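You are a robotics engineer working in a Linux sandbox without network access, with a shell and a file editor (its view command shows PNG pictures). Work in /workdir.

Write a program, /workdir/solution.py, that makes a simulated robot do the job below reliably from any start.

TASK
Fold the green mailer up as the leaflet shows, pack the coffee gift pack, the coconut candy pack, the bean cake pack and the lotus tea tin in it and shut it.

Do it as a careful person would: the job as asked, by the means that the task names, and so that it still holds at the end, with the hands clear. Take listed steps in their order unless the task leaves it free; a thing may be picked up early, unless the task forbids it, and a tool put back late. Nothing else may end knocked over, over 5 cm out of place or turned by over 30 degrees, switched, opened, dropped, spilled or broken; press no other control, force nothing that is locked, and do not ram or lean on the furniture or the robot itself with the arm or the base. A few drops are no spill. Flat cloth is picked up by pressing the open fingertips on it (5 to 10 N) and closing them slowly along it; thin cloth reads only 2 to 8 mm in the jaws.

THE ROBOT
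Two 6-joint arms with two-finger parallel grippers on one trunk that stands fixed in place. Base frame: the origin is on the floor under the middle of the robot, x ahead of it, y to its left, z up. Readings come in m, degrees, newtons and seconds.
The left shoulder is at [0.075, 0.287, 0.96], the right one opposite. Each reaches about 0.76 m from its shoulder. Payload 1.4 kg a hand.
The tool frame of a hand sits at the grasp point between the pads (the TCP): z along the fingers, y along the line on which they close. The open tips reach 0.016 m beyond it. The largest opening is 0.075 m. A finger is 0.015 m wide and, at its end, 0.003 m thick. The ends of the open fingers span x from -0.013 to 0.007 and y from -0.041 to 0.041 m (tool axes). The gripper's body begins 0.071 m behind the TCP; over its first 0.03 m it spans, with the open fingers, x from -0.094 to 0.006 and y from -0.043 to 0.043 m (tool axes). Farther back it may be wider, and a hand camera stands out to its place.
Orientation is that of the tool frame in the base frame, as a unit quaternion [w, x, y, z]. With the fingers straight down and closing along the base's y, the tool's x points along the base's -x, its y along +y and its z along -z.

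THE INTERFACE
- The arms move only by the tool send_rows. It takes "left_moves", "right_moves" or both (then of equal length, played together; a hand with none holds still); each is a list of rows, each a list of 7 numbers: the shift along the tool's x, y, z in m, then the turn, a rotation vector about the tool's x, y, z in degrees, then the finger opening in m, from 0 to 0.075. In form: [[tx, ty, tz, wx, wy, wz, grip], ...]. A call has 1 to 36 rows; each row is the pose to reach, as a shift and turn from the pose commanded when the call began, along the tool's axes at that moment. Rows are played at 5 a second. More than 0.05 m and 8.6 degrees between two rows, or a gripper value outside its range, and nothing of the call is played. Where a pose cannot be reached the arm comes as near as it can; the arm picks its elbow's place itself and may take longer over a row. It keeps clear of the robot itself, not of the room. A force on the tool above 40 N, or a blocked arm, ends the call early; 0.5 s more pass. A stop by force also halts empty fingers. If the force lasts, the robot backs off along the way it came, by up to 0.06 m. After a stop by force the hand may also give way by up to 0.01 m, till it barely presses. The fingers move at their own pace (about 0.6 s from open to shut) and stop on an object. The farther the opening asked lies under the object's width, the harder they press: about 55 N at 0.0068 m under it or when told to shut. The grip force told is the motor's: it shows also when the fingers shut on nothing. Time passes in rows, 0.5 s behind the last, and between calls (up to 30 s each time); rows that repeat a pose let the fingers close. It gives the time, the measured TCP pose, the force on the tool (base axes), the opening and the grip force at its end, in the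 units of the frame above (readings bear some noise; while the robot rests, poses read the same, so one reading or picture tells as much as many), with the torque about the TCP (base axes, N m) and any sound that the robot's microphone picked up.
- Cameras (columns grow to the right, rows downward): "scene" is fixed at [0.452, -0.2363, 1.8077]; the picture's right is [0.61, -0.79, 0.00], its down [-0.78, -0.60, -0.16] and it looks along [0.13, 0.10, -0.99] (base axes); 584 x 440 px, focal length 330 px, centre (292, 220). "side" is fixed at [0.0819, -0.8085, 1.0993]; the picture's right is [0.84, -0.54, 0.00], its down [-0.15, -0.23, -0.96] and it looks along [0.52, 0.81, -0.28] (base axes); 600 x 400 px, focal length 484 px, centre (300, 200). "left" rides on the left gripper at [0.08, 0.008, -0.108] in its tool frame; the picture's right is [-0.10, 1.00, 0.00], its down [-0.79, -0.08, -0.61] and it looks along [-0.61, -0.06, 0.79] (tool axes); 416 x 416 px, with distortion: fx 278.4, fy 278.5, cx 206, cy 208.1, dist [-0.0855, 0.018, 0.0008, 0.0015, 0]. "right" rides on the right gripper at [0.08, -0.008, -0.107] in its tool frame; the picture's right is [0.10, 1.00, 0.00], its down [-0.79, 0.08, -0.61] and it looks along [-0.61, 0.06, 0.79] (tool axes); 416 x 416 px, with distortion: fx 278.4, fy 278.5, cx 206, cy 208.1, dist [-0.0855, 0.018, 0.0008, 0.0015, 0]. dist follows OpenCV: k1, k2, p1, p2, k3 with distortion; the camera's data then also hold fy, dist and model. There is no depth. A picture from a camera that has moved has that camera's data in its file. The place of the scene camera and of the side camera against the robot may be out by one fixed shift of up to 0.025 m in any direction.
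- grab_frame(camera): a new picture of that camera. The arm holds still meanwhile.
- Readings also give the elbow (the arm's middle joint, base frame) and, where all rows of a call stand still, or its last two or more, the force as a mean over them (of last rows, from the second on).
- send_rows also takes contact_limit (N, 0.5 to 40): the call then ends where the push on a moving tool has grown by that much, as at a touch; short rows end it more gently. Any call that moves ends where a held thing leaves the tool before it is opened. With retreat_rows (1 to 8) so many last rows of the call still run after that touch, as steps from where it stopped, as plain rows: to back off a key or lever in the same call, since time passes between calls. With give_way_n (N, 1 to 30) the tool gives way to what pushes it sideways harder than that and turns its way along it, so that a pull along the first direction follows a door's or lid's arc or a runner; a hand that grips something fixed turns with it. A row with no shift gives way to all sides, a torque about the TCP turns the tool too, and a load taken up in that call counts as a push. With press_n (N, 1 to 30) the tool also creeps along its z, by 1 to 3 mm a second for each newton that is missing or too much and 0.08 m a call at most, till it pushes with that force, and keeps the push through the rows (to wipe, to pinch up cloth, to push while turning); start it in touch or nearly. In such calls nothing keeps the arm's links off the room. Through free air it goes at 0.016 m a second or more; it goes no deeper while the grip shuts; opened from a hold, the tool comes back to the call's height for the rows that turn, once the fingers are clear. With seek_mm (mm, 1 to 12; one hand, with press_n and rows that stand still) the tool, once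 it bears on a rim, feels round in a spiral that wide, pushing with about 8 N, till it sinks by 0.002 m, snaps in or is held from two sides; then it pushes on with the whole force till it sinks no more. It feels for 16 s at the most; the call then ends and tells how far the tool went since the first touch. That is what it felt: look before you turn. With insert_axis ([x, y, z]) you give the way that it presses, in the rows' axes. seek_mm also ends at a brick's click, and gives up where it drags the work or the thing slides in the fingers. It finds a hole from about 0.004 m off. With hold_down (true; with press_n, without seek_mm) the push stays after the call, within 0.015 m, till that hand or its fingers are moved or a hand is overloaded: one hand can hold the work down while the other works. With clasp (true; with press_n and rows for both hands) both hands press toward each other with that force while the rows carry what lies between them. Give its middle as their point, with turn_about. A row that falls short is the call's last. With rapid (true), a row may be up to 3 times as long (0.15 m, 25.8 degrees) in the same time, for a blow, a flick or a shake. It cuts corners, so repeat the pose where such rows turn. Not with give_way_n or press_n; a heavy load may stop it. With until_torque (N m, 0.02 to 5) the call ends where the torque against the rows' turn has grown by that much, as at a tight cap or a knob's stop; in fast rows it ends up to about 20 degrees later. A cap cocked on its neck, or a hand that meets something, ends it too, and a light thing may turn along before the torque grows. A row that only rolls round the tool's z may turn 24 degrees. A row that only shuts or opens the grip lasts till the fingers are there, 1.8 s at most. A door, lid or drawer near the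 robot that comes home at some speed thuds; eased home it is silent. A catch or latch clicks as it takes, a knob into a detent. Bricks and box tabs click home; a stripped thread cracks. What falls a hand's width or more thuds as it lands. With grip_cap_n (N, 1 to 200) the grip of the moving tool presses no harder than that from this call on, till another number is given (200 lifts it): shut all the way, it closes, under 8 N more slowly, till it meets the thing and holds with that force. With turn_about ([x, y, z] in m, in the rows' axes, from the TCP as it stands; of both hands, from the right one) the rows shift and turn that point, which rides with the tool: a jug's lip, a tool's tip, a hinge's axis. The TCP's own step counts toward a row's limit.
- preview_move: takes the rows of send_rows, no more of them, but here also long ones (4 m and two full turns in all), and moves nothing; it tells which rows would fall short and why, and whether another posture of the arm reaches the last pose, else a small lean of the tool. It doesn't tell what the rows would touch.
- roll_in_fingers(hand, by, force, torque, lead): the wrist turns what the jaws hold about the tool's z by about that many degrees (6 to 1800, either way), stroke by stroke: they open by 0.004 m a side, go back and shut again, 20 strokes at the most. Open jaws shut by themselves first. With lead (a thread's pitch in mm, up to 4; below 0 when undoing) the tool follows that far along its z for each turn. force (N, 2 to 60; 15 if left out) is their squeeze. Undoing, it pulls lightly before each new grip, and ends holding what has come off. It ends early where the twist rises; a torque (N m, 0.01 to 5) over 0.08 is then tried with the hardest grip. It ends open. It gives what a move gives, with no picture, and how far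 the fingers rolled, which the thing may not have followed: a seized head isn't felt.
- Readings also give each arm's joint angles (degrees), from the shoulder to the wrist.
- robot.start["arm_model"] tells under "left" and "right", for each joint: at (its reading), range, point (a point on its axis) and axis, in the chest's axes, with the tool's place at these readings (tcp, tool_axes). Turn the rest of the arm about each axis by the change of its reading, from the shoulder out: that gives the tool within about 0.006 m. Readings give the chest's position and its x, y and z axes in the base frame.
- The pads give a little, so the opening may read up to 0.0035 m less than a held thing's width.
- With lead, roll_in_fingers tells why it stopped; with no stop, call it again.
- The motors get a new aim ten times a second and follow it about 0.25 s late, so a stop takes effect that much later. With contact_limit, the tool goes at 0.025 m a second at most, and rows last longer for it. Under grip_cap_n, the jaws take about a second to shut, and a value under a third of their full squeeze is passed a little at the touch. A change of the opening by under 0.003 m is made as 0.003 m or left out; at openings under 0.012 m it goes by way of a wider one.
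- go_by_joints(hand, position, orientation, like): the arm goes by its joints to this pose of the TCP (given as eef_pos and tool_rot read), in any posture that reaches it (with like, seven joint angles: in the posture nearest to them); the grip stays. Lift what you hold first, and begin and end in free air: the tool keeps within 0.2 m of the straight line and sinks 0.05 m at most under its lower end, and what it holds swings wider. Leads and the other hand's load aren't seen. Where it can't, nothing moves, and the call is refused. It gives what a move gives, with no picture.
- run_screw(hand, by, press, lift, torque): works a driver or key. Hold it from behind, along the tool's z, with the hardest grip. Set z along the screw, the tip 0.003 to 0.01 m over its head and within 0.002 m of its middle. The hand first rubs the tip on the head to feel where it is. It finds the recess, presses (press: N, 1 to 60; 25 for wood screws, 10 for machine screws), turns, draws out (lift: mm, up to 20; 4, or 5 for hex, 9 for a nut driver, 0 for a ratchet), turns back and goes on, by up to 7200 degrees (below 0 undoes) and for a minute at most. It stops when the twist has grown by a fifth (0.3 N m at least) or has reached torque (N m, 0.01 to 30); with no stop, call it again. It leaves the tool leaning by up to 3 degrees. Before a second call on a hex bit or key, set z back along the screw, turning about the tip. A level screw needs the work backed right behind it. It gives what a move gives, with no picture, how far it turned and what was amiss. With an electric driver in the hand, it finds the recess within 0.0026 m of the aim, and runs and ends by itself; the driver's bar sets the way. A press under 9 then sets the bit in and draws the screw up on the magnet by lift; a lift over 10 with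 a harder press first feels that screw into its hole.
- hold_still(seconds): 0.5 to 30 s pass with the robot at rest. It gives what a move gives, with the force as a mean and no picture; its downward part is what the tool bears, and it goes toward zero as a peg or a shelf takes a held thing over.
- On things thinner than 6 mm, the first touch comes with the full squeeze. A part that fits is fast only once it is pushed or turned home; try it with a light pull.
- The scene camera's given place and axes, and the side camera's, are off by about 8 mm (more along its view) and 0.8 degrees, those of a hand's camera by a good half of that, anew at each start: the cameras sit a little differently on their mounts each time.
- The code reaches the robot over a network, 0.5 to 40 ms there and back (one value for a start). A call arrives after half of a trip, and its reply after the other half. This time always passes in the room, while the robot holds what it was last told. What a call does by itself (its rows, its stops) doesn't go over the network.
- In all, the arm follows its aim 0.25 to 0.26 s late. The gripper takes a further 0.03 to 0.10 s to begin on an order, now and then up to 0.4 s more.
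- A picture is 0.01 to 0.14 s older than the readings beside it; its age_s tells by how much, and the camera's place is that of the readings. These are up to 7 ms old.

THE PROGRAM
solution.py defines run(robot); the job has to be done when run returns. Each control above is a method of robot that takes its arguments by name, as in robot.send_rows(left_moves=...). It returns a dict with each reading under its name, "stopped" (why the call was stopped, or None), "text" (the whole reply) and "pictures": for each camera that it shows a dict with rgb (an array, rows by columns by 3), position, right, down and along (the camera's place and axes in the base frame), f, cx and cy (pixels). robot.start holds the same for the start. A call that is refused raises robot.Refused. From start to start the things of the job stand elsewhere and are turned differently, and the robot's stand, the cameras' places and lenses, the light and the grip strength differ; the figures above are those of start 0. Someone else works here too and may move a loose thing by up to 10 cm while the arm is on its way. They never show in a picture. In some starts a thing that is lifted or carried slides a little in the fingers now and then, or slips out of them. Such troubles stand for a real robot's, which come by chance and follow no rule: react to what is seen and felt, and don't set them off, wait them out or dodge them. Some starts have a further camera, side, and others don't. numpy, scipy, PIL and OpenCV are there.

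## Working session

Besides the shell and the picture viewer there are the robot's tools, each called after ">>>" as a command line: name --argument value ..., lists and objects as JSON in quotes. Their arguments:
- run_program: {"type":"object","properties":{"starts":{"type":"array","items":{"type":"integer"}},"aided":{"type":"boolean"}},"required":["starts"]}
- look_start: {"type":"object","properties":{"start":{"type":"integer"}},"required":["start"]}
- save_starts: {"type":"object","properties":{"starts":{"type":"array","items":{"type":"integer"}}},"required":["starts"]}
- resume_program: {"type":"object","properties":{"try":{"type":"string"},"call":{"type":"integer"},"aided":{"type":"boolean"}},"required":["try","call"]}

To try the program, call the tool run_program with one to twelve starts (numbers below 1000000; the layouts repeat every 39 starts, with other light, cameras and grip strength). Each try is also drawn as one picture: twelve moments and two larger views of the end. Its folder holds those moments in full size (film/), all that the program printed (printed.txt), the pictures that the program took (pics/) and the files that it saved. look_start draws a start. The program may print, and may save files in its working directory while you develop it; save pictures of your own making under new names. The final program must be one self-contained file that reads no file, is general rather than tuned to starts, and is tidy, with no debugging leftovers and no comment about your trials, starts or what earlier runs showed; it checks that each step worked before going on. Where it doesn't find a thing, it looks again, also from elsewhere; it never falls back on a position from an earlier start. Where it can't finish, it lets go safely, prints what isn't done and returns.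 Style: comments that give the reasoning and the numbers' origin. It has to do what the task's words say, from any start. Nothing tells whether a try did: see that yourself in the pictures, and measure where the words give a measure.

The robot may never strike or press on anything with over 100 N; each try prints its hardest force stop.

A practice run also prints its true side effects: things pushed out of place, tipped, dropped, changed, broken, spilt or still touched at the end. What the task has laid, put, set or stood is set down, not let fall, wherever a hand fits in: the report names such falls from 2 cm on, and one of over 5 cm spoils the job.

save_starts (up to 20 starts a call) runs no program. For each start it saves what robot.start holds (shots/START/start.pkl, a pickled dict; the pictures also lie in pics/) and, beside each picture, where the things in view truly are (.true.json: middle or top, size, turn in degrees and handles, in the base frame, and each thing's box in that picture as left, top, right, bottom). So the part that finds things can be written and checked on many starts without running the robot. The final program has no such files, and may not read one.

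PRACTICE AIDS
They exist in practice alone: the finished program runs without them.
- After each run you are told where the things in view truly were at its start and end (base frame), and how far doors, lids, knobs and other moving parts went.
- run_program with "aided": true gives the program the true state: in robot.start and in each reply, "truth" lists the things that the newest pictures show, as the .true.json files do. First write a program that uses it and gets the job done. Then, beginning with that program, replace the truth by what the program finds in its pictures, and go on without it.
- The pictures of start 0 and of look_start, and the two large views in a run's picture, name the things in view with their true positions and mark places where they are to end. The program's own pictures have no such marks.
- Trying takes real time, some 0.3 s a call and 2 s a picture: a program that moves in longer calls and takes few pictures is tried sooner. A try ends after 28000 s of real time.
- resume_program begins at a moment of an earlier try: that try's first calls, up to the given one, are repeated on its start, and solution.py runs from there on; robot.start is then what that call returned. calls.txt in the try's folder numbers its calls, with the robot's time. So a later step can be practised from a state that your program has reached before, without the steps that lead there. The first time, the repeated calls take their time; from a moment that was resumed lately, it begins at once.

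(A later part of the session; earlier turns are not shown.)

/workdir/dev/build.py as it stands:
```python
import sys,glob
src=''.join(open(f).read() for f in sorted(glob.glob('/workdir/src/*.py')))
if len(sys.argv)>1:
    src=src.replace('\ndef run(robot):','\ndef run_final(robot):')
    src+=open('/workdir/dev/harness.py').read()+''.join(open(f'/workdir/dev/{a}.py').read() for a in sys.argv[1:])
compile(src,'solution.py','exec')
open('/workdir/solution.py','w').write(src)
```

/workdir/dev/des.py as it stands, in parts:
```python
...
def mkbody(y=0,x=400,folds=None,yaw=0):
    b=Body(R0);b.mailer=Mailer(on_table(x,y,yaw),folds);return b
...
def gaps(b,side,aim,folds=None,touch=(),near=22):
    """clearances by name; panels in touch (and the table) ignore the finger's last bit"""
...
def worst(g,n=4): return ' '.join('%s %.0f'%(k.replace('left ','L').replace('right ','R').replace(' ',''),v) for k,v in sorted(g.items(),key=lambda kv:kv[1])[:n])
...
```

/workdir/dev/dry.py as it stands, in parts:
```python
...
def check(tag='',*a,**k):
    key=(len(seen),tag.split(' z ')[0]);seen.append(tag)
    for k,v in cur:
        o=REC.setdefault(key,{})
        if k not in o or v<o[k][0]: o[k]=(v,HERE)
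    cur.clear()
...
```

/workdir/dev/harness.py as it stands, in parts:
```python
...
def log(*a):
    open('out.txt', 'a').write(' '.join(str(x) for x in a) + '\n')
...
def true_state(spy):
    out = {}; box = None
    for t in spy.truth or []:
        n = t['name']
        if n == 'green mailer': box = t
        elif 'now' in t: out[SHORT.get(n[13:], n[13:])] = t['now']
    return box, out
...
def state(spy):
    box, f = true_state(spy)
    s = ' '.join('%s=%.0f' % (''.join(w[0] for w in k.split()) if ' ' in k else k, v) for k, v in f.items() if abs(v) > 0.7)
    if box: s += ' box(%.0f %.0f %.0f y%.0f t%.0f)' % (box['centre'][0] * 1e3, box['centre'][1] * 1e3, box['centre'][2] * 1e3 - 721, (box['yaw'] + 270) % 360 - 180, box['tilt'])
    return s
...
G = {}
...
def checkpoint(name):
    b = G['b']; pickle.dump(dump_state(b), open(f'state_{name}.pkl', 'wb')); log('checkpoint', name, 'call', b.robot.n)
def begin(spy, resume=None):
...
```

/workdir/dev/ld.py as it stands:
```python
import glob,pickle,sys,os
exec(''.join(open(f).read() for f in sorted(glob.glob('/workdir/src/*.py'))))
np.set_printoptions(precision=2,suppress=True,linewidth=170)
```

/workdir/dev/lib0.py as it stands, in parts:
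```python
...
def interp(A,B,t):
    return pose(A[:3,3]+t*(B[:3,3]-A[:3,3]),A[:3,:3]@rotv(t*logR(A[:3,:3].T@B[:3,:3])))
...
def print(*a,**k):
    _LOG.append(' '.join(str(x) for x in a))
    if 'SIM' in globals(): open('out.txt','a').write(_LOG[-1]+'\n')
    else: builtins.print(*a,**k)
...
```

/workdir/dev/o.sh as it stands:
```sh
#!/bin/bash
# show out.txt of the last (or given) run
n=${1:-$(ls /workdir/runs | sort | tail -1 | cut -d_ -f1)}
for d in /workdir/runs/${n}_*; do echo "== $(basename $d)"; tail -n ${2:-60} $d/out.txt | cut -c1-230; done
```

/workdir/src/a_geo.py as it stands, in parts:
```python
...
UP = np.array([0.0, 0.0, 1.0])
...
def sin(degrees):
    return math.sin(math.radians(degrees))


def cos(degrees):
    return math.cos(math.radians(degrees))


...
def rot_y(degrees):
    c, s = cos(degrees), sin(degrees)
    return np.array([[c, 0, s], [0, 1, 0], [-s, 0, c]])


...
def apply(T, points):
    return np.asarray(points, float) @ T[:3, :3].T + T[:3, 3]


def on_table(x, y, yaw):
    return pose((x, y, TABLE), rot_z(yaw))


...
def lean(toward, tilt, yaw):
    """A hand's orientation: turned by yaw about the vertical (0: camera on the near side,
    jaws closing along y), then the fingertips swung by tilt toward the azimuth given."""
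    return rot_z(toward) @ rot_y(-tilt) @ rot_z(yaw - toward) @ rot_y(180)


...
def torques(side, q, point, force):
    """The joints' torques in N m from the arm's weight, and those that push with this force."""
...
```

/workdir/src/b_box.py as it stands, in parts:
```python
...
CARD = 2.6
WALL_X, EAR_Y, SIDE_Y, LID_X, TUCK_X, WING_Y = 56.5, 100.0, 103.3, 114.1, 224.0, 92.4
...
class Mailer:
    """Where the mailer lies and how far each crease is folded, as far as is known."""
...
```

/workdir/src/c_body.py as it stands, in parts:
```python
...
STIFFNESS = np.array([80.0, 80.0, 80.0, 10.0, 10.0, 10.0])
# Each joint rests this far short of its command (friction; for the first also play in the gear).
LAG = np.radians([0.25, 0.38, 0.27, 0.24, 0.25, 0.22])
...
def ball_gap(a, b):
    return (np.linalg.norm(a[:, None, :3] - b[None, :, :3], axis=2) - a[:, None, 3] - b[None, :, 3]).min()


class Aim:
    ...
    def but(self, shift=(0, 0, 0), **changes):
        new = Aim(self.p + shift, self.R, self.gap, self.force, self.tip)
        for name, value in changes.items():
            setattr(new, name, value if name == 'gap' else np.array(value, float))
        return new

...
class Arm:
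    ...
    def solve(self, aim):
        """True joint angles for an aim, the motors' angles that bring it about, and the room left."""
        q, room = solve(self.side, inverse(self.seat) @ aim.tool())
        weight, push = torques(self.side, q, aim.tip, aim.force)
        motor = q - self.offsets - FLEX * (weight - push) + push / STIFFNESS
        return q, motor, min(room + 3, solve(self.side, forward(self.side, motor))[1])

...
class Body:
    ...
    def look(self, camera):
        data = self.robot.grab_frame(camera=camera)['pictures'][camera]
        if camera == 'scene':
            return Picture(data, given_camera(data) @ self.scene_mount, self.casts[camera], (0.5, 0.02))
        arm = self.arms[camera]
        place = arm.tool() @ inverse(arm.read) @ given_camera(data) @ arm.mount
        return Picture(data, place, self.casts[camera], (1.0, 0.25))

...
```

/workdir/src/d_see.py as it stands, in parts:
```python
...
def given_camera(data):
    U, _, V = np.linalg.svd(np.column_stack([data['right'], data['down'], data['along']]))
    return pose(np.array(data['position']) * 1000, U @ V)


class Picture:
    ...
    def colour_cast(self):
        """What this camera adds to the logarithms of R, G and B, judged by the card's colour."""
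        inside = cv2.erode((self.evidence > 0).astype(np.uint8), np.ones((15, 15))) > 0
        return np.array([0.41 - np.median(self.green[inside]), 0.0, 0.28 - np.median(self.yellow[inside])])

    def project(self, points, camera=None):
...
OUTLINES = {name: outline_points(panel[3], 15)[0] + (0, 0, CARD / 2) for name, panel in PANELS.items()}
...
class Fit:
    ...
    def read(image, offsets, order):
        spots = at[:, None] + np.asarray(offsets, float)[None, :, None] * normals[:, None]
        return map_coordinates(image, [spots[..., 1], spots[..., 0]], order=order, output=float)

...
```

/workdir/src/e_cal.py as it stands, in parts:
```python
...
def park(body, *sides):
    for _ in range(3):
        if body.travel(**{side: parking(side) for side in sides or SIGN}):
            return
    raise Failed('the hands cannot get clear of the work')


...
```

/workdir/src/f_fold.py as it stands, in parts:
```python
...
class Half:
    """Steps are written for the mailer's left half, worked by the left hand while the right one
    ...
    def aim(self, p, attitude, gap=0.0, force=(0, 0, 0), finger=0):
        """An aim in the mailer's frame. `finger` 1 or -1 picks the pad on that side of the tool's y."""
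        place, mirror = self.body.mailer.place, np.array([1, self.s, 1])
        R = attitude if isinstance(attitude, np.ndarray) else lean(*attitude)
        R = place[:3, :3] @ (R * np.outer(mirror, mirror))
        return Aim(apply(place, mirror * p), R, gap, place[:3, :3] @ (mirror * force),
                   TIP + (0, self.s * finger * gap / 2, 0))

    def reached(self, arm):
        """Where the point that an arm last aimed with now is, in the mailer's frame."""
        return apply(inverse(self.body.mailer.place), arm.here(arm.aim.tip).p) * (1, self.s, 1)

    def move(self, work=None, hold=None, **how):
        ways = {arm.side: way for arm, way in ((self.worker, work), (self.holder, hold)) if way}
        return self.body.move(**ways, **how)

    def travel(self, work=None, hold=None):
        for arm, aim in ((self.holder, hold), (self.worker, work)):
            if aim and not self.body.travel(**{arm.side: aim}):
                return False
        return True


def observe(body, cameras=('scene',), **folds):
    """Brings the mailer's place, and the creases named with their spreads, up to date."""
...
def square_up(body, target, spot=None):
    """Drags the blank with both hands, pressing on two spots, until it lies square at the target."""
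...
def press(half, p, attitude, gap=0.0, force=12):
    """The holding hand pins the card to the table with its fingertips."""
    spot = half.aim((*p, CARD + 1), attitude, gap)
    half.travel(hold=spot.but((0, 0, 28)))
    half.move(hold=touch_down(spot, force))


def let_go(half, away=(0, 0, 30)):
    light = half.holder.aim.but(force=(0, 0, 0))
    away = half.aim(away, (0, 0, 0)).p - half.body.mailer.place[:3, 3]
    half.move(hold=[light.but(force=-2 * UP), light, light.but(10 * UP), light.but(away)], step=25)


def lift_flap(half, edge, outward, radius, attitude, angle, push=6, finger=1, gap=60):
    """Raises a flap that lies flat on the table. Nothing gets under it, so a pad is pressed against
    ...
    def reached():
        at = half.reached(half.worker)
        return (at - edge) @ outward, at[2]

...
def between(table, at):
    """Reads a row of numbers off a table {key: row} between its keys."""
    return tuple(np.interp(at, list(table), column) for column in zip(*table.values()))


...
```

```bash
cd /workdir
cat >> src/f_fold.py <<'E'


def fold_front_wall(half):
    def attitude(forward):
        return rot_y(-forward) @ lean(-90, 38, -90)

    def behind(angle, radial=0.0, push=2.0, off=0.0):
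        """The near pad on the wall's edge, its tip 8 mm lower; past 115 degrees the tip is on the face."""
        forward, y = between({20: (10, 15), 40: (0, 30), 75: (-25, 55), 130: (-25, 55), 160: (-10, 55)}, angle)
        along, inward = rot_y(angle) @ (-1, 0, 0), rot_y(angle) @ UP
        down = rot_y(min(-forward, 25) + max(0, angle - 115)) @ -UP
        p = np.array([-WALL_X, y, CARD / 2]) + (LID_X - WALL_X) * along - (CARD / 2 + off) * inward + 8 * down
        p[2] += np.interp(angle, (115, 150), (0, 4))
        return half.aim(p, attitude(forward), 30, push * inward - radial * along, finger=-1)

    press(half, (0, -15), (50, 50, 0), force=10)
    lift_flap(half, (-LID_X, 10), (-1, 0), LID_X - WALL_X, attitude(8), 36, push=8, finger=-1, gap=50)
    check('lift')
    first = behind(12, 0, 0)
    half.move([first.but(-12 * half.body.mailer.place[:3, 0]), first], step=5)
    check('edge')
    for k in (30,50,75):
        half.move([behind(a, 3 + a / 40) for a in range(k-20-(5 if k==75 else -5 if k==30 else 0)+5, k+1, 5)], step=6)
        check('up %d'%k)
    let_go(half, (0, -25, 45))
    park(half.body, half.holder.side)
    check('alone')
    for k in (95,115,135):
        half.move([behind(a, 5) for a in range(k-15, k+1, 5)], step=6)
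        check('over %d'%k)
    for a,f in((140,4),(145,7),(150,10),(155,13),(160,16),(165,20)):
        half.move([behind(a, f/2, f)], step=3, rest=1);check('press %d %d'%(a,f))
    half.move([behind(150, 0, 0)] + [behind(a, 0, 0, 4) for a in range(140, 64, -10)], step=12)
    half.move([half.worker.aim.but((-10, 0, 30))])
    check('front')
E
X=460 python3 dev/dry.py "fold_front_wall(H)" "{'back':75}" "(-20,60,135)"
```

```text
(0, 'edge') arm 27@452,60
(1, 'lifted') arm 27@452,60
(10, 'over 135') Wroom 8@468,135
(17, 'front') Wroom 7@468,135
```

```bash
cd /workdir && cat > dev/x4.py <<'E'
def experiment(spy):
    b=begin(spy,'/workdir/runs/029_start17/state_square.pkl')
    H=half=Half(b,'right')
    y=b.mailer.place[1,3]
    square_up(b,on_table(460,y,0),(10,190));park(b);observe(b);check('slid');checkpoint('slid')
    G['cams']='scene'
    fold_front_wall(H);checkpoint('front')
E
python3 dev/build.py x4
```

```text
(no output)
```

>>> resume_program --try "029_start17" --call 33 --aided true

```text
start 17: the program ran to its end; ended at 126 s after 57 calls; force stops 0; side effects: none; picture: runs/035_start17/film.png
truly, at the start (base frame, m): green mailer middle [0.363, -0.196, 0.721], turned -57.0 degrees; coffee gift pack middle [0.345, 0.175, 0.731], turned -81.0 degrees; green mailer inside top [0.366, -0.194, 0.723], turned -57.0 degrees; coconut candy pack middle [0.327, -0.423, 0.729], turned -106.0 degrees; bean cake pack middle [0.475, 0.179, 0.729], turned -120.0 degrees; lotus tea tin middle [0.443, -0.467, 0.73], turned 9.0 degrees; green mailer left inner wall middle [0.255, -0.032, 0.721], turned to 0.0 degrees (shut 90.0, open 0.0); green mailer left wall top middle [0.272, -0.058, 0.721], turned to 0.0 degrees (shut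 90.0, open 0.0); green mailer left outer wall middle [0.29, -0.086, 0.721], turned to -0.0 degrees (shut 90.0, open 0.0); green mailer left back ear middle [0.365, -0.046, 0.721], turned to 0.0 degrees (shut 90.0, open 0.0); green mailer right front ear middle [0.361, -0.347, 0.721], turned to -0.0 degrees (shut 90.0, open 0.0); green mailer front wall middle [0.292, -0.243, 0.721], turned to 0.0 degrees (shut 90.0, open 0.0); green mailer left front ear middle [0.224, -0.138, 0.721], turned to -0.0 degrees (shut 90.0, open 0.0); green mailer right outer wall middle [0.436, -0.307, 0.721], turned to -0.0 degrees (shut 90.0, open 0.0); green mailer left lid wing middle [0.443, -0.008, 0.721], turned to 0.0 degrees (shut 90.0, open 0.0); green mailer right wall top middle [0.453, -0.334, 0.721], turned to 0.0 degrees (shut 90.0, open 0.0)
truly, at the end (base frame, m): green mailer middle [0.484, -0.139, 0.721], turned -91.0 degrees; coffee gift pack middle [0.345, 0.175, 0.731], turned -81.0 degrees; green mailer inside top [0.488, -0.139, 0.723], turned -91.0 degrees; coconut candy pack middle [0.327, -0.423, 0.729], turned -106.0 degrees; bean cake pack middle [0.475, 0.179, 0.729], turned -120.0 degrees; lotus tea tin middle [0.443, -0.467, 0.73], turned 9.0 degrees; green mailer front wall middle [0.398, -0.138, 0.722], turned to 0.0 degrees (shut 90.0, open 0.0); green mailer right front ear middle [0.398, -0.262, 0.722], turned to 0.0 degrees (shut 90.0, open 0.0); green mailer right outer wall middle [0.482, -0.271, 0.722], turned to 0.0 degrees (shut 90.0, open 0.0); green mailer right wall top middle [0.482, -0.303, 0.722], turned to -0.0 degrees (shut 90.0, open 0.0); green mailer right inner wall middle [0.481, -0.335, 0.722], turned to 0.0 degrees (shut 90.0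, open 0.0); green mailer left front ear middle [0.401, -0.013, 0.722], turned to 0.0 degrees (shut 90.0, open 0.0); green mailer back wall middle [0.569, -0.14, 0.721], turned to 0.0 degrees (shut 90.0, open 0.0); green mailer right back ear middle [0.566, -0.264, 0.722], turned to 0.3 degrees (shut 90.0, open 0.0); green mailer left outer wall middle [0.485, -0.006, 0.722], turned to 0.0 degrees (shut 90.0, open 0.0); green mailer left wall top middle [0.485, 0.026, 0.722], turned to -0.1 degrees (shut 90.0, open 0.0)
truly, parts that move: green mailer left inner wall turns from 90 (shut) to 0 (open) degrees: 0 at the start, 0 to 0.1 on the way, 0.1 at the end; green mailer left wall top turns from 90 (shut) to 0 (open) degrees: 0 at the start, -0.1 to 0 on the way, -0.1 at the end; green mailer left outer wall turns from 90 (shut) to 0 (open) degrees: -0 at the start, -0 to 0.1 on the way, 0 at the end; green mailer left back ear turns from 90 (shut) to 0 (open) degrees: 0 at the start, 0 to 0.1 on the way, 0.1 at the end; green mailer right front ear turns from 90 (shut) to 0 (open) degrees: -0 at the start, -0 to -0 on the way, 0 at the end; green mailer front wall turns from 90 (shut) to 0 (open) degrees: 0 at the start, 0 to 0.1 on the way, 0 at the end; green mailer left front ear turns from 90 (shut) to 0 (open) degrees: -0 at the start, -0 to -0 on the way, 0 at the end; green mailer right outer wall turns from 90 (shut) to 0 (open) degrees: -0 at the start, -0 to 0.1 on the way, 0 at the end
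```

```bash
cd /workdir && dev/o.sh
```

```text
== 035_start17
 39   53s slid | l[ 33 191  29] r[  27 -189   29] |  box(441 -139 0 y0 t0) | est(440 -137 y1.0)
 45   60s slid | l[ 16 191  28] r[  18 -189   29] |  box(466 -138 0 y-1 t0) | est(465 -136 y-0.4)
 47   64s slid | |  box(466 -138 0 y-1 t0) | est(465 -136 y-0.4)
checkpoint slid call 47
   !! 49 stopped stopped in row 9 (left hand): the arm was blocked (hand on something outside); the commanded pose is now the measured one
 53   83s edge z 4.9 out -90.6 | l[-1 11  8] r[-24  -8  37] |  box(484 -139 1 y-1 t0) | est(465 -136 y-0.4)
 55   89s lifted | l[-1 11  8] r[ 58 -14  62] |  box(484 -139 1 y-1 t0) | est(465 -136 y-0.4)
 57   94s lift | l[-1 11  8] r[-128   -9   78] |  box(484 -139 1 y-1 t0) | est(465 -136 y-0.4)
 59   98s edge | l[-1 11  8] r[-122  -14    5] |  box(484 -139 1 y-1 t0) | est(465 -136 y-0.4)
 61  100s up 30 | l[-1 11  7] r[-63 -19  34] |  box(484 -139 1 y-1 t0) | est(465 -136 y-0.4)
 63  102s up 50 | l[-1 11  7] r[-54 -38  39] |  box(484 -139 1 y-1 t0) | est(465 -136 y-0.4)
 65  104s up 75 | l[-1 11  7] r[-43 -58  35] |  box(484 -139 1 y-1 t0) | est(465 -136 y-0.4)
 69  111s alone | r[-43 -58  36] |  box(484 -139 0 y-1 t0) | est(465 -136 y-0.4)
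 71  112s over 95 | r[-35 -61  33] |  box(484 -139 0 y-1 t0) | est(465 -136 y-0.4)
 73  114s over 115 | r[-30 -62  28] |  box(484 -139 0 y-1 t0) | est(465 -136 y-0.4)
 75  115s over 135 | r[-32 -63  21] |  box(484 -139 0 y-1 t0) | est(465 -136 y-0.4)
 77  116s press 140 4 | r[ -6 -60  21] |  box(484 -139 0 y-1 t0) | est(465 -136 y-0.4)
 79  117s press 145 7 | r[ -4 -62  15] |  box(484 -139 0 y-1 t0) | est(465 -136 y-0.4)
 81  118s press 150 10 | r[ -3 -62  13] |  box(484 -139 0 y-1 t0) | est(465 -136 y-0.4)
 83  120s press 155 13 | r[ -3 -62  12] |  box(484 -139 0 y-1 t0) | est(465 -136 y-0.4)
 85  121s press 160 16 | r[ -3 -62  12] |  box(484 -139 0 y-1 t0) | est(465 -136 y-0.4)
 87  122s press 165 20 | r[ -5 -61  11] |  box(484 -139 0 y-1 t0) | est(465 -136 y-0.4)
 90  126s front | r[-92 -51  77] |  box(484 -139 0 y-1 t0) | est(465 -136 y-0.4)
checkpoint front call 90
end: calls 90 pics 21 clock 125.8 real 70
```

```bash
cd /workdir && python3 - <<'E'
s=open('src/c_body.py').read()
s=s.replace('''        motor = q - self.offsets''','''        give = np.linalg.norm((forward(self.side, q + push / STIFFNESS) - forward(self.side, q))[:3, 3])
        push = push * MOST_GIVE / max(give, MOST_GIVE)
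        motor = q - self.offsets''').replace('''# Each joint rests''','''# An arm counts as blocked when it trails its command by some 130 mm, which limits a push.
MOST_GIVE = 100.0
# Each joint rests''')
open('src/c_body.py','w').write(s)
E
cat > dev/d2.py <<'E'
exec(open('/workdir/dev/des.py').read())
for y in(-136,-60,0,60,136):
    b=mkbody(y,466);H=Half(b,'left');o=[]
    for arm,h in((H.holder,H.aim((0,-15,3.6),(50,50,0),0,(0,0,-10))),(H.worker,H.aim((-114,10,3.6),rot_y(-8)@lean(-90,38,-90),50,(9,0,-1.5),-1))):
        q=arm.solve(h)[0];push=torques(arm.side,q,h.tip,h.force)[1]/STIFFNESS
        o+=[round(np.linalg.norm((forward(arm.side,q+push)-forward(arm.side,q))[:3,3])),np.degrees(push)]
    print(y,*o)
E
python3 dev/d2.py; X=460 python3 dev/dry.py "fold_front_wall(H)" "{'back':75}" "(-135,-60,20)"
```

```text
-136 57 [ 0.  3.  1.  6.  5. -1.] 69 [ 3. -0. -1. -7. -8.  2.]
-60 68 [ 0.  3.  2.  8.  4. -1.] 71 [ 2. -1. -2. -8. -8.  2.]
0 77 [ 0.  3.  2.  8.  3. -1.] 74 [ 2. -1. -2. -9. -7.  2.]
60 87 [ 0.  4.  2.  9.  3. -1.] 79 [  1.  -1.  -2. -10.  -6.   2.]
136 98 [ 0.  4.  2. 10.  2. -1.] 83 [  1.  -1.  -3. -12.  -4.   2.]
(0, 'edge') arm 27@452,-60
(1, 'lifted') arm 27@468,-135
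(8, 'over 95') Wroom -2@468,-135
(9, 'over 115') Wroom -15@468,-135
(10, 'over 135') Wroom -24@468,-135
(11, 'press 140 4') Wroom -14@468,-135
(12, 'press 145 7') Wroom -8@468,-135
(13, 'press 150 10') Wroom -5@468,-135
(14, 'press 155 13') Wroom 3@468,-135
(17, 'front') Wroom -22@468,-135
```

```bash
cd /workdir && grep -l blocked runs/*/out.txt; grep -h -B1 -A1 blocked runs/02[3-9]*/out.txt runs/03[0-3]*/out.txt | cut -c1-200 | head -20; sed -n 48,50p runs/035_start17/calls.txt | cut -c1-900; ls runs/035_start17
```

```text
runs/032_start17/out.txt
runs/035_start17/out.txt
left wing (-15, 30, 0) 6 0.6 1.0 low 4.0 pen 2.1 10:7.5(9 r-0.4) 20:12.2(13 r+0.2) 30:18.8(19 r+0.5) 40:28.4(30 r+0.1) 50:43.7(45 r+0.8) rest 17.0
   !! 50 stopped stopped in row 9 (left hand): the arm was blocked (hand on something outside); the commanded pose is now the measured one
('right', 'wing') the right hand cannot reach where it is needed
48 69.2 s send_rows
49 72.0 s send_rows
50 77.6 s send_rows
calls.txt
film
film.png
out.txt
pics
printed.txt
solution.py
state_front.pkl
state_slid.pkl
```

```bash
cd /workdir && sed -n '/^def experiment/,$p' runs/032_start17/solution.py | head -30; cat runs/032_start17/out.txt | cut -c1-150 | head
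```

```text
def experiment(spy):
    b=begin(spy,'/workdir/runs/029_start17/state_square.pkl')
    def trial(side,name,x,crease,y,A,hold,N,share,up):
        H=Half(b,side);W=H.worker;b.look('scene')
        press(H,hold,(45,40,20),force=14)
        def ang():
            if side+' '+name not in true_state(spy)[1]: b.look(side)
            return true_state(spy)[1].get(side+' '+name)
        r=y-crease;n=np.array([0,-1,0]);e=np.array([x,y,0.])
        P=lambda p,f=(0,0,0):H.aim(p,A,60,f,finger=1)
        H.travel(P(e-7*n+25*UP));H.move([P(e-7*n+z*UP) for z in(9,6,4,2)]+[P(e-7*n+2*UP,-UP)],rest=1)
        low=H.reached(W)[2]
        H.move([P(e-6*n+low*UP,-1.5*UP),P(e+low*UP,2*n-1.5*UP),P(e+n+low*UP,4*n-1.5*UP),P(e+n+low*UP,(N+1)*n-1.5*UP)],step=1.3,rest=1)
        c=H.reached(W);pen=(c-e)@n;c=e+pen*n+low*UP
        def arc(a): return P(c+(0,r*cos(a)-r,r*sin(a)),rot_x(a*share)@(N*n+min(1,a/10)*up*UP))
        out=[]
        for a in(10,20,30,40,50):
            H.move([arc(a-10),arc(a-5),arc(a)],step=4);q=H.reached(W)-c+(0,r,0);g=ang()
            out.append('%d:%s(%.0f r%+.1f)'%(a,g,math.degrees(math.atan2(q[2],q[1])),np.hypot(q[1],q[2])-r))
            if np.hypot(q[1],q[2])<r-8: break
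        p=H.reached(W);H.move([W.aim.but(force=(0,0,0)),P(p-15*n+5*UP),P(p-15*n+40*UP)],step=10);let_go(H)
        log(side,name,A,N,share,up,'low %.1f pen %.1f'%(low,pen),*out,'rest',ang())
        b.mailer.place=inverse(G['gauge'])@true_place(spy);park(b)
    def tr(*a):
        try: trial(*a)
        except Failed as e: log(a[:2],e);b.move(**{h:[x.here().but((0,0,40))] for h,x in b.arms.items()});park(b)
    tr('left','wing',180,WING_Y,140,(-15,30,0),(180,-40),6,0.6,1.0)
    tr('right','wing',180,WING_Y,140,(-90,10,0),(180,-60),6,0.6,1.0)
    tr('left','back ear',82,EAR_Y,150.8,(-35,18,0),(82,-50),6,0.6,0.6)
    tr('right','back ear',82,EAR_Y,150.8,(-90,12,0),(82,-30),6,0.8,0.6)
left wing (-15, 30, 0) 6 0.6 1.0 low 4.0 pen 2.1 10:7.5(9 r-0.4) 20:12.2(13 r+0.2) 30:18.8(19 r+0.5) 40:28.4(30 r+0.1) 50:43.7(45 r+0.8) rest 17.0
   !! 50 stopped stopped in row 9 (left hand): the arm was blocked (hand on something outside); the commanded pose is now the measured one
('right', 'wing') the right hand cannot reach where it is needed
 reach where it is needed')
<run_path>.Failed: the right hand cannot reach where it is needed

During handling of the above exception, another exception occurred:

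Traceback (most recent call last):
  File "solution.py", line 1009, in run
```

```bash
cd /workdir && sed -i 's/by some 130 mm/by some 100 mm/; s/^MOST_GIVE = 100.0/MOST_GIVE = 80.0/' src/c_body.py && cat > dev/d1.py <<'E'
exec(open('/workdir/dev/ld.py').read())
L=pickle.load(open('/workdir/dev/layouts.pkl','rb'));out=[]
for s,l in L.items():
    st=pickle.load(open(f'/workdir/shots/{s}/start.pkl','rb'));d=st['pictures']['scene'];P=Picture(d,given_camera(d));P=Picture(d,given_camera(d),P.colour_cast())
    mid=(l['coffee gift pack'][1]-40+l['coconut candy pack'][1]+33)/2
    xs=np.arange(150,400,2.);ys=np.arange(-450,400,4.);g=np.stack([*np.meshgrid(xs,ys,indexing='ij'),np.full((len(xs),len(ys)),720.)],-1);px=P.project(g).astype(np.float32)
    e=cv2.remap(P.evidence,px[...,0],px[...,1],1);fr=(e<-.5).mean(1);edge=xs[np.argmax(fr>.12)]
    m=l['green mailer'];M=Mailer(on_table(m[0],m[1],m[-1]+90));mn=min(apply(M.place,o)[:,0].min() for o in OUTLINES.values())
    out.append((int(edge),int(mid),s,int(m[0]),int(mn)))
print(l['green mailer']);print(sorted(out))
E
python3 dev/d1.py
```

```text
(387.0, -64.0, -68.0)
[(150, -38, 31, 291, 150), (156, -49, 37, 353, 235), (156, 11, 30, 322, 181), (158, -87, 8, 324, 197), (164, -22, 19, 372, 224), (168, 38, 23, 294, 174), (172, -9, 38, 387, 238), (174, -101, 29, 286, 144), (178, 20, 5, 439, 285), (184, -32, 26, 344, 165), (194, -114, 11, 313, 186), (200, -142, 27, 349, 180), (204, -47, 14, 280, 153), (204, -30, 25, 361, 246), (208, 19, 34, 356, 207), (212, -34, 9, 360, 218), (214, -127, 17, 363, 199), (222, -20, 35, 366, 230), (228, -100, 24, 330, 200), (234, -54, 6, 378, 263), (238, 31, 4, 405, 273), (238, 86, 33, 399, 242), (240, 16, 2, 332, 184), (242, -139, 20, 417, 260), (256, -82, 3, 400, 236), (256, -46, 1, 431, 311), (262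, -22, 13, 418, 276), (266, -80, 7, 450, 284), (266, -26, 10, 432, 291), (274, -99, 15, 412, 271), (276, -11, 21, 419, 275), (288, 18, 28, 460, 337), (300, -1, 32, 443, 291), (306, -74, 16, 448, 309), (320, -106, 36, 478, 329), (320, -70, 0, 452, 331), (322, -144, 18, 461, 331), (330, 3, 22, 431, 289), (330, 79, 12, 430, 296)]
```

```bash
cd /workdir && cat > dev/x4.py <<'E'
def experiment(spy):
    b=begin(spy,'/workdir/runs/035_start17/state_slid.pkl')
    H=half=Half(b,'right')
    G['cams']='scene'
    fold_front_wall(H);checkpoint('front')
E
python3 dev/build.py x4
```

```text
(no output)
```

>>> resume_program --try "035_start17" --call 47 --aided true

```text
start 17: the program ran to its end; ended at 124 s after 42 calls; force stops 0; side effects: none; picture: runs/036_start17/film.png
truly, at the start (base frame, m): green mailer middle [0.363, -0.196, 0.721], turned -57.0 degrees; coffee gift pack middle [0.345, 0.175, 0.731], turned -81.0 degrees; green mailer inside top [0.366, -0.194, 0.723], turned -57.0 degrees; coconut candy pack middle [0.327, -0.423, 0.729], turned -106.0 degrees; bean cake pack middle [0.475, 0.179, 0.729], turned -120.0 degrees; lotus tea tin middle [0.443, -0.467, 0.73], turned 9.0 degrees; green mailer left inner wall middle [0.255, -0.032, 0.721], turned to 0.0 degrees (shut 90.0, open 0.0); green mailer left wall top middle [0.272, -0.058, 0.721], turned to 0.0 degrees (shut 90.0, open 0.0); green mailer left outer wall middle [0.29, -0.086, 0.721], turned to -0.0 degrees (shut 90.0, open 0.0); green mailer left back ear middle [0.365, -0.046, 0.721], turned to 0.0 degrees (shut 90.0, open 0.0); green mailer right front ear middle [0.361, -0.347, 0.721], turned to -0.0 degrees (shut 90.0, open 0.0); green mailer front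 wall middle [0.292, -0.243, 0.721], turned to 0.0 degrees (shut 90.0, open 0.0); green mailer left front ear middle [0.224, -0.138, 0.721], turned to -0.0 degrees (shut 90.0, open 0.0); green mailer right outer wall middle [0.436, -0.307, 0.721], turned to -0.0 degrees (shut 90.0, open 0.0); green mailer left lid wing middle [0.443, -0.008, 0.721], turned to 0.0 degrees (shut 90.0, open 0.0); green mailer right wall top middle [0.453, -0.334, 0.721], turned to 0.0 degrees (shut 90.0, open 0.0)
truly, at the end (base frame, m): green mailer middle [0.485, -0.137, 0.721], turned -88.0 degrees; coffee gift pack middle [0.345, 0.175, 0.731], turned -81.0 degrees; green mailer inside top [0.489, -0.137, 0.723], turned -88.0 degrees; coconut candy pack middle [0.327, -0.423, 0.729], turned -106.0 degrees; bean cake pack middle [0.475, 0.179, 0.729], turned -120.0 degrees; lotus tea tin middle [0.443, -0.467, 0.73], turned 9.0 degrees; green mailer front wall middle [0.4, -0.141, 0.722], turned to 0.0 degrees (shut 90.0, open 0.0); green mailer right front ear middle [0.407, -0.265, 0.722], turned to 0.1 degrees (shut 90.0, open 0.0); green mailer right outer wall middle [0.491, -0.269, 0.722], turned to 0.3 degrees (shut 90.0, open 0.0); green mailer right wall top middle [0.493, -0.302, 0.722], turned to -0.0 degrees (shut 90.0, open 0.0); green mailer right inner wall middle [0.494, -0.334, 0.722], turned to 0.0 degrees (shut 90.0, open 0.0); green mailer left front ear middle [0.396, -0.016, 0.722], turned to 0.1 degrees (shut 90.0, open 0.0); green mailer back wall middle [0.571, -0.133, 0.722], turned to 0.0 degrees (shut 90.0, open 0.0); green mailer right back ear middle [0.575, -0.258, 0.722], turned to 0.3 degrees (shut 90.0, open 0.0); green mailer left outer wall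 middle [0.48, -0.005, 0.722], turned to 0.1 degrees (shut 90.0, open 0.0); green mailer left wall top middle [0.478, 0.028, 0.722], turned to -0.1 degrees (shut 90.0, open 0.0)
truly, parts that move: green mailer left inner wall turns from 90 (shut) to 0 (open) degrees: 0 at the start, 0 to 0.1 on the way, 0.1 at the end; green mailer left wall top turns from 90 (shut) to 0 (open) degrees: 0 at the start, -0.1 to 0 on the way, -0.1 at the end; green mailer left outer wall turns from 90 (shut) to 0 (open) degrees: -0 at the start, -0 to 0.1 on the way, 0.1 at the end; green mailer left back ear turns from 90 (shut) to 0 (open) degrees: 0 at the start, 0 to 0.1 on the way, 0.1 at the end; green mailer right front ear turns from 90 (shut) to 0 (open) degrees: -0 at the start, -0 to 0.1 on the way, 0.1 at the end; green mailer front wall turns from 90 (shut) to 0 (open) degrees: 0 at the start, 0 to 0.1 on the way, 0 at the end; green mailer left front ear turns from 90 (shut) to 0 (open) degrees: -0 at the start, -0 to 0.1 on the way, 0.1 at the end; green mailer right outer wall turns from 90 (shut) to 0 (open) degrees: -0 at the start, -0 to 0.3 on the way, 0.3 at the end
```

```bash
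cd /workdir && dev/o.sh
```

```text
== 036_start17
 53   82s edge z 4.6 out -84.3 | l[ 6 13  9] r[-30  -9  31] |  box(486 -137 0 y3 t0) | est(465 -136 y-0.4)
 55   88s lifted | l[ 5 13  8] r[ 50 -16  60] |  box(486 -137 0 y3 t0) | est(465 -136 y-0.4)
 57   93s lift | l[ 5 13  8] r[-130  -10   74] |  box(486 -137 0 y3 t0) | est(465 -136 y-0.4)
 59   97s edge | l[ 5 13  8] r[-124  -15    4] |  box(486 -137 0 y3 t0) | est(465 -136 y-0.4)
 61   99s up 30 | l[ 5 13  8] r[-65 -21  33] |  box(486 -137 0 y3 t0) | est(465 -136 y-0.4)
 63  101s up 50 | l[ 5 13  8] r[-56 -39  37] |  box(486 -137 0 y3 t0) | est(465 -136 y-0.4)
 65  102s up 75 | l[ 5 13  8] r[-46 -59  33] |  box(486 -137 0 y3 t0) | est(465 -136 y-0.4)
 68  109s alone | r[-46 -59  33] |  box(486 -137 0 y3 t0) | est(465 -136 y-0.4)
 70  110s over 95 | r[-38 -62  32] |  box(486 -137 0 y3 t0) | est(465 -136 y-0.4)
 72  112s over 115 | r[-33 -63  26] |  box(486 -137 0 y3 t0) | est(465 -136 y-0.4)
 74  113s over 135 | r[-34 -64  20] |  box(486 -137 0 y3 t0) | est(465 -136 y-0.4)
 76  114s press 140 4 | r[ -9 -62  19] |  box(486 -137 0 y3 t0) | est(465 -136 y-0.4)
 78  115s press 145 7 | r[ -6 -63  15] |  box(486 -137 0 y3 t0) | est(465 -136 y-0.4)
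 80  117s press 150 10 | r[ -6 -63  13] |  box(486 -137 0 y3 t0) | est(465 -136 y-0.4)
 82  118s press 155 13 | r[ -6 -63  13] |  box(486 -137 0 y3 t0) | est(465 -136 y-0.4)
 84  119s press 160 16 | r[ -6 -62  12] |  box(486 -137 0 y3 t0) | est(465 -136 y-0.4)
 86  120s press 165 20 | r[ -8 -62  12] |  box(486 -137 0 y3 t0) | est(465 -136 y-0.4)
 89  124s front | r[-95 -52  76] |  box(485 -137 0 y2 t0) | est(465 -136 y-0.4)
checkpoint front call 89
end: calls 89 pics 18 clock 124.0 real 72
```

```bash
cd /workdir && cat > dev/x5.py <<'E'
def experiment(spy):
    b=begin(spy,'/workdir/runs/035_start17/state_slid.pkl')
    def trial(side,N,f,s,ff,up=1.5,share=.6,P_=12):
        H=Half(b,side);W=H.worker
        press(H,(0,-15),(50,50,0),force=P_);h0=H.holder.aim
        hold=lambda n:H.aim((0,-15,CARD+1),(50,50,0),0,(-ff*n,0,-P_))
        def ang():
            for c in('scene',side):
                b.look(c)
                if 'front' in true_state(spy)[1]: return true_state(spy)[1]['front']
        r=57.6;n=np.array([1.,0,0]);e=np.array([-LID_X,10,0.]);A=rot_y(-f)@lean(-90,s,-90)
        P=lambda p,f=(0,0,0):H.aim(p,A,50,f,finger=-1)
        H.travel(P(e-7*n+25*UP));H.move([P(e-7*n+z*UP) for z in(9,6,4,2)]+[P(e-7*n+2*UP,-UP)],rest=1)
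        low=H.reached(W)[2]
        H.move([P(e-6*n+low*UP,-1.5*UP),P(e+low*UP,2*n-1.5*UP),P(e+n+low*UP,3*n-1.5*UP)],hold=[hold(2)],step=1.3)
        H.move([P(e+n+low*UP,(N+.5)*n-1.5*UP)],hold=[hold(N)],step=1.3,rest=1)
        c=H.reached(W);pen=(c-e)@n;c=e+pen*n+low*UP
        def arc(a): return P(c+(r-r*cos(a),0,r*sin(a)),rot_y(a*share)@(N*n+min(1,a/10)*up*UP))
        out=[]
        for a in(5,10,15,20,26,32,38,44):
            if pen>12: break
            H.move([arc(a-3),arc(a)],step=4);q=H.reached(W)-c-(r,0,0)
            out.append('%d:%.0f r%+.1f'%(a,math.degrees(math.atan2(q[2],-q[0])),np.hypot(q[0],q[2])-r))
            if a in(15,32): out.append('[%s]'%ang())
            if np.hypot(q[0],q[2])<r-8: break
        p=H.reached(W);H.move([W.aim.but(force=(0,0,0)),P(p-15*n+5*UP),P(p-15*n+40*UP)],hold=[hold(0)],step=10);let_go(H);park(b);g=ang()
        log(side,N,f,s,ff,up,'low %.1f pen %.1f'%(low,pen),*out,'rest',g,state(spy))
        observe(b)
        if g and g>6: checkpoint('lifted');raise SystemExit
    trial('right',5,8,38,.5)
    trial('left',6,8,38,.4)
    trial('left',4,8,38,.4)
    trial('left',7,3,38,.5)
    trial('left',6,16,38,.5)
E
python3 dev/build.py x5
```

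```text
(no output)
```

>>> resume_program --try "035_start17" --call 47 --aided true

```text
start 17: the program ran to its end; ended at 210 s after 69 calls; force stops 0; side effects: none; picture: runs/037_start17/film.png
truly, at the start (base frame, m): green mailer middle [0.363, -0.196, 0.721], turned -57.0 degrees; coffee gift pack middle [0.345, 0.175, 0.731], turned -81.0 degrees; green mailer inside top [0.366, -0.194, 0.723], turned -57.0 degrees; coconut candy pack middle [0.327, -0.423, 0.729], turned -106.0 degrees; bean cake pack middle [0.475, 0.179, 0.729], turned -120.0 degrees; lotus tea tin middle [0.443, -0.467, 0.73], turned 9.0 degrees; green mailer left inner wall middle [0.255, -0.032, 0.721], turned to 0.0 degrees (shut 90.0, open 0.0); green mailer left wall top middle [0.272, -0.058, 0.721], turned to 0.0 degrees (shut 90.0, open 0.0); green mailer left outer wall middle [0.29, -0.086, 0.721], turned to -0.0 degrees (shut 90.0, open 0.0); green mailer left back ear middle [0.365, -0.046, 0.721], turned to 0.0 degrees (shut 90.0, open 0.0); green mailer right front ear middle [0.361, -0.347, 0.721], turned to -0.0 degrees (shut 90.0, open 0.0); green mailer front wall middle [0.292, -0.243, 0.721], turned to 0.0 degrees (shut 90.0, open 0.0); green mailer left front ear middle [0.224, -0.138, 0.721], turned to -0.0 degrees (shut 90.0, open 0.0); green mailer right outer wall middle [0.436, -0.307, 0.721], turned to -0.0 degrees (shut 90.0, open 0.0); green mailer left lid wing middle [0.443, -0.008, 0.721], turned to 0.0 degrees (shut 90.0, open 0.0); green mailer right wall top middle [0.453, -0.334, 0.721], turned to 0.0 degrees (shut 90.0, open 0.0)
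truly, at the end (base frame, m): green mailer middle [0.499, -0.138, 0.721], turned -95.0 degrees; coffee gift pack middle [0.345, 0.175, 0.731], turned -81.0 degrees; green mailer inside top [0.503, -0.139, 0.723], turned -95.0 degrees; coconut candy pack middle [0.327, -0.423, 0.729], turned -106.0 degrees; bean cake pack middle [0.475, 0.179, 0.729], turned -120.0 degrees; lotus tea tin middle [0.443, -0.467, 0.73], turned 9.0 degrees; green mailer right front ear middle [0.405, -0.255, 0.722], turned to 0.0 degrees (shut 90.0, open 0.0); green mailer right inner wall middle [0.482, -0.334, 0.722], turned to 0.0 degrees (shut 90.0, open 0.0); green mailer right wall top middle [0.485, -0.302, 0.722], turned to -0.0 degrees (shut 90.0, open 0.0); green mailer right outer wall middle [0.488, -0.27, 0.722], turned to 0.0 degrees (shut 90.0, open 0.0); table chilli sauce bottle middle [0.27, -0.85, 0.821], turned -160.0 degrees; green mailer right back ear middle [0.572, -0.27, 0.722], turned to 0.3 degrees (shut 90.0, open 0.0); green mailer front wall middle [0.414, -0.131, 0.722], turned to 0.0 degrees (shut 90.0, open 0.0)
truly, parts that move: green mailer left inner wall turns from 90 (shut) to 0 (open) degrees: 0 at the start, 0 to 0.1 on the way, 0.1 at the end; green mailer left wall top turns from 90 (shut) to 0 (open) degrees: 0 at the start, -0.1 to 0 on the way, -0.1 at the end; green mailer left outer wall turns from 90 (shut) to 0 (open) degrees: -0 at the start, -0 to 0.3 on the way, 0.1 at the end; green mailer left back ear turns from 90 (shut) to 0 (open) degrees: 0 at the start, 0 to 0.1 on the way, 0.1 at the end; green mailer right front ear turns from 90 (shut) to 0 (open) degrees: -0 at the start, -0 to -0 on the way, 0 at the end; green mailer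 front wall turns from 90 (shut) to 0 (open) degrees: 0 at the start, 0 to 7.9 on the way, 0 at the end; green mailer left front ear turns from 90 (shut) to 0 (open) degrees: -0 at the start, -0 to -0 on the way, 0 at the end; green mailer right outer wall turns from 90 (shut) to 0 (open) degrees: -0 at the start, -0 to 0.4 on the way, 0 at the end
```

```bash
cd /workdir && dev/o.sh
```

```text
== 037_start17
right 5 8 38 0.5 1.5 low 4.7 pen 1.7 5:3 r-0.7 10:79 r-24.4 rest 0.9 front=1 box(471 -138 1 y0 t0)
left 6 8 38 0.4 1.5 low 4.4 pen -0.1 5:0 r-1.4 10:5 r-0.7 15:7 r-0.3 [7.9] 20:78 r-19.9 rest 0.0  box(472 -138 0 y-1 t0)
left 4 8 38 0.4 1.5 low 5.3 pen -0.2 5:0 r-1.6 10:39 r-20.2 rest 0.9 front=1 box(472 -138 0 y-1 t0)
   !! 97 stopped stopped in row 2 (left hand): the arm was blocked (hand on something outside); the commanded pose is now the measured one
left 7 3 38 0.5 1.5 low 4.5 pen 5.5 5:2 r-0.2 10:3 r+6.1 15:112 r-9.2 [0.7] rest 0.7  box(478 -138 0 y-2 t0)
left 6 16 38 0.5 1.5 low 5.0 pen 49.6 rest 0.0  box(499 -138 0 y-5 t0)
end: calls 116 pics 12 clock 209.7 real 136
```

```bash
cd /workdir && cat > dev/d2.py <<'E'
exec(open('/workdir/dev/des.py').read())
for hp,ha in(((10,-10),(90,42,90)),((10,-10),(75,42,75)),((15,-10),(80,42,60)),((15,-10),(80,45,20)),((15,-10),(65,45,0))):
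 for s,wy in((0,15),(10,15),(10,35)):
  o={}
  for y in(0,136):
    b=mkbody(y,460);H=Half(b,'left');h=H.aim((*hp,3.6),ha,0,(0,0,-8));g,B=gaps(b,'right',h,touch=('floor',))
    w=H.aim((-110,wy,12),rot_y(-10)@lean(-90,s,-90),30,(6,0,0),-1);g2,B2=gaps(b,'left',w)
    for k,v in(('arm',ball_gap(B,B2)),('Hroom',g['room']),('Wroom',g2['room']),('Htab',g['table'])): o[k]=min(o.get(k,99),v)
  print(hp,ha,s,wy,worst(o))
E
python3 dev/d2.py
```

```text
(10, -10) (90, 42, 90) 0 15 Htab 15 arm 20 Hroom 37 Wroom 55
(10, -10) (90, 42, 90) 10 15 Htab 15 arm 26 Hroom 37 Wroom 49
(10, -10) (90, 42, 90) 10 35 Htab 15 arm 26 Hroom 37 Wroom 46
(10, -10) (75, 42, 75) 0 15 arm -4 Htab 15 Hroom 52 Wroom 55
(10, -10) (75, 42, 75) 10 15 Htab 15 arm 18 Wroom 49 Hroom 52
(10, -10) (75, 42, 75) 10 35 Htab 15 arm 23 Wroom 46 Hroom 52
(15, -10) (80, 42, 60) 0 15 Htab 14 arm 20 Hroom 40 Wroom 55
(15, -10) (80, 42, 60) 10 15 Htab 14 arm 37 Hroom 40 Wroom 49
(15, -10) (80, 42, 60) 10 35 Htab 14 Hroom 40 arm 43 Wroom 46
(15, -10) (80, 45, 20) 0 15 Htab 13 arm 33 Hroom 40 Wroom 55
(15, -10) (80, 45, 20) 10 15 Htab 13 Hroom 40 Wroom 49 arm 53
(15, -10) (80, 45, 20) 10 35 Htab 13 Hroom 40 Wroom 46 arm 60
(15, -10) (65, 45, 0) 0 15 arm 3 Htab 13 Hroom 51 Wroom 55
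(15, -10) (65, 45, 0) 10 15 Htab 13 arm 22 Wroom 49 Hroom 51
(15, -10) (65, 45, 0) 10 35 Htab 13 arm 38 Wroom 46 Hroom 51
```

```bash
cd /workdir && python3 - <<'E'
s=open('dev/x5.py').read()
s=s.replace("press(H,(0,-15),(50,50,0),force=P_)","press(H,(12,-5),(80,45,20),force=P_)").replace("H.aim((0,-15,CARD+1),(50,50,0),0","H.aim((12,-5,CARD+1),(80,45,20),0").replace("H.aim(p,A,50,f,finger=-1)","H.aim(p,A,40,f,finger=-1)")
s=s.replace("for z in(9,6,4,2)]+[P(e-7*n+2*UP,-UP)]","for z in(7,4,2,0)]+[P(e-7*n,-UP)]")
s=s[:s.index("    trial('right',5")]+'''    trial('right',6,9,0,.6)
    trial('right',6,16,0,.6)
    trial('right',4,9,0,.6)
    trial('right',8,6,0,.7)
    trial('right',6,25,0,.6)
'''
s=s.replace("observe(b)\n","observe(b)\n        if b.mailer.place[0,3]>480: square_up(b,on_table(455,-136,0),(10,190));park(b)\n")
open('dev/x5.py','w').write(s)
E
python3 dev/build.py x5
```

```text
(no output)
```

>>> resume_program --try "035_start17" --call 47 --aided true

```text
start 17: the program ran to its end; ended at 233 s after 112 calls; force stops 0; side effects: none; picture: runs/038_start17/film.png
truly, at the start (base frame, m): green mailer middle [0.363, -0.196, 0.721], turned -57.0 degrees; coffee gift pack middle [0.345, 0.175, 0.731], turned -81.0 degrees; green mailer inside top [0.366, -0.194, 0.723], turned -57.0 degrees; coconut candy pack middle [0.327, -0.423, 0.729], turned -106.0 degrees; bean cake pack middle [0.475, 0.179, 0.729], turned -120.0 degrees; lotus tea tin middle [0.443, -0.467, 0.73], turned 9.0 degrees; green mailer left inner wall middle [0.255, -0.032, 0.721], turned to 0.0 degrees (shut 90.0, open 0.0); green mailer left wall top middle [0.272, -0.058, 0.721], turned to 0.0 degrees (shut 90.0, open 0.0); green mailer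 left outer wall middle [0.29, -0.086, 0.721], turned to -0.0 degrees (shut 90.0, open 0.0); green mailer left back ear middle [0.365, -0.046, 0.721], turned to 0.0 degrees (shut 90.0, open 0.0); green mailer right front ear middle [0.361, -0.347, 0.721], turned to -0.0 degrees (shut 90.0, open 0.0); green mailer front wall middle [0.292, -0.243, 0.721], turned to 0.0 degrees (shut 90.0, open 0.0); green mailer left front ear middle [0.224, -0.138, 0.721], turned to -0.0 degrees (shut 90.0, open 0.0); green mailer right outer wall middle [0.436, -0.307, 0.721], turned to -0.0 degrees (shut 90.0, open 0.0); green mailer left lid wing middle [0.443, -0.008, 0.721], turned to 0.0 degrees (shut 90.0, open 0.0); green mailer right wall top middle [0.453, -0.334, 0.721], turned to 0.0 degrees (shut 90.0, open 0.0)
truly, at the end (base frame, m): green mailer middle [0.459, -0.139, 0.721], turned -91.0 degrees; coffee gift pack middle [0.345, 0.175, 0.731], turned -81.0 degrees; green mailer inside top [0.463, -0.139, 0.723], turned -91.0 degrees; coconut candy pack middle [0.327, -0.423, 0.729], turned -106.0 degrees; bean cake pack middle [0.474, 0.189, 0.729], turned -120.0 degrees; lotus tea tin middle [0.443, -0.467, 0.73], turned 9.0 degrees; green mailer right front ear middle [0.371, -0.262, 0.722], turned to 0.3 degrees (shut 90.0, open 0.0); green mailer right inner wall middle [0.454, -0.336, 0.722], turned to 0.1 degrees (shut 90.0, open 0.0); green mailer right wall top middle [0.455, -0.304, 0.722], turned to -0.1 degrees (shut 90.0, open 0.0); green mailer right outer wall middle [0.455, -0.272, 0.721], turned to 0.0 degrees (shut 90.0, open 0.0); table chilli sauce bottle middle [0.27, -0.85, 0.821], turned -160.0 degrees; green mailer front wall middle [0.373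, -0.137, 0.722], turned to 1.0 degrees (shut 90.0, open 0.0); green mailer right back ear middle [0.54, -0.266, 0.722], turned to 0.3 degrees (shut 90.0, open 0.0)
truly, parts that move: green mailer left inner wall turns from 90 (shut) to 0 (open) degrees: 0 at the start, 0 to 0.2 on the way, 0.1 at the end; green mailer left wall top turns from 90 (shut) to 0 (open) degrees: 0 at the start, -0.1 to 0.1 on the way, -0.1 at the end; green mailer left outer wall turns from 90 (shut) to 0 (open) degrees: -0 at the start, -0 to 0.4 on the way, 0 at the end; green mailer left back ear turns from 90 (shut) to 0 (open) degrees: 0 at the start, 0 to 0.1 on the way, 0.1 at the end; green mailer right front ear turns from 90 (shut) to 0 (open) degrees: -0 at the start, -0 to 0.3 on the way, 0.3 at the end; green mailer front wall turns from 90 (shut) to 0 (open) degrees: 0 at the start, 0 to 3.8 on the way, 1 at the end; green mailer left front ear turns from 90 (shut) to 0 (open) degrees: -0 at the start, -0 to -0 on the way, 0 at the end; green mailer right outer wall turns from 90 (shut) to 0 (open) degrees: -0 at the start, -0 to 0.1 on the way, 0 at the end
```

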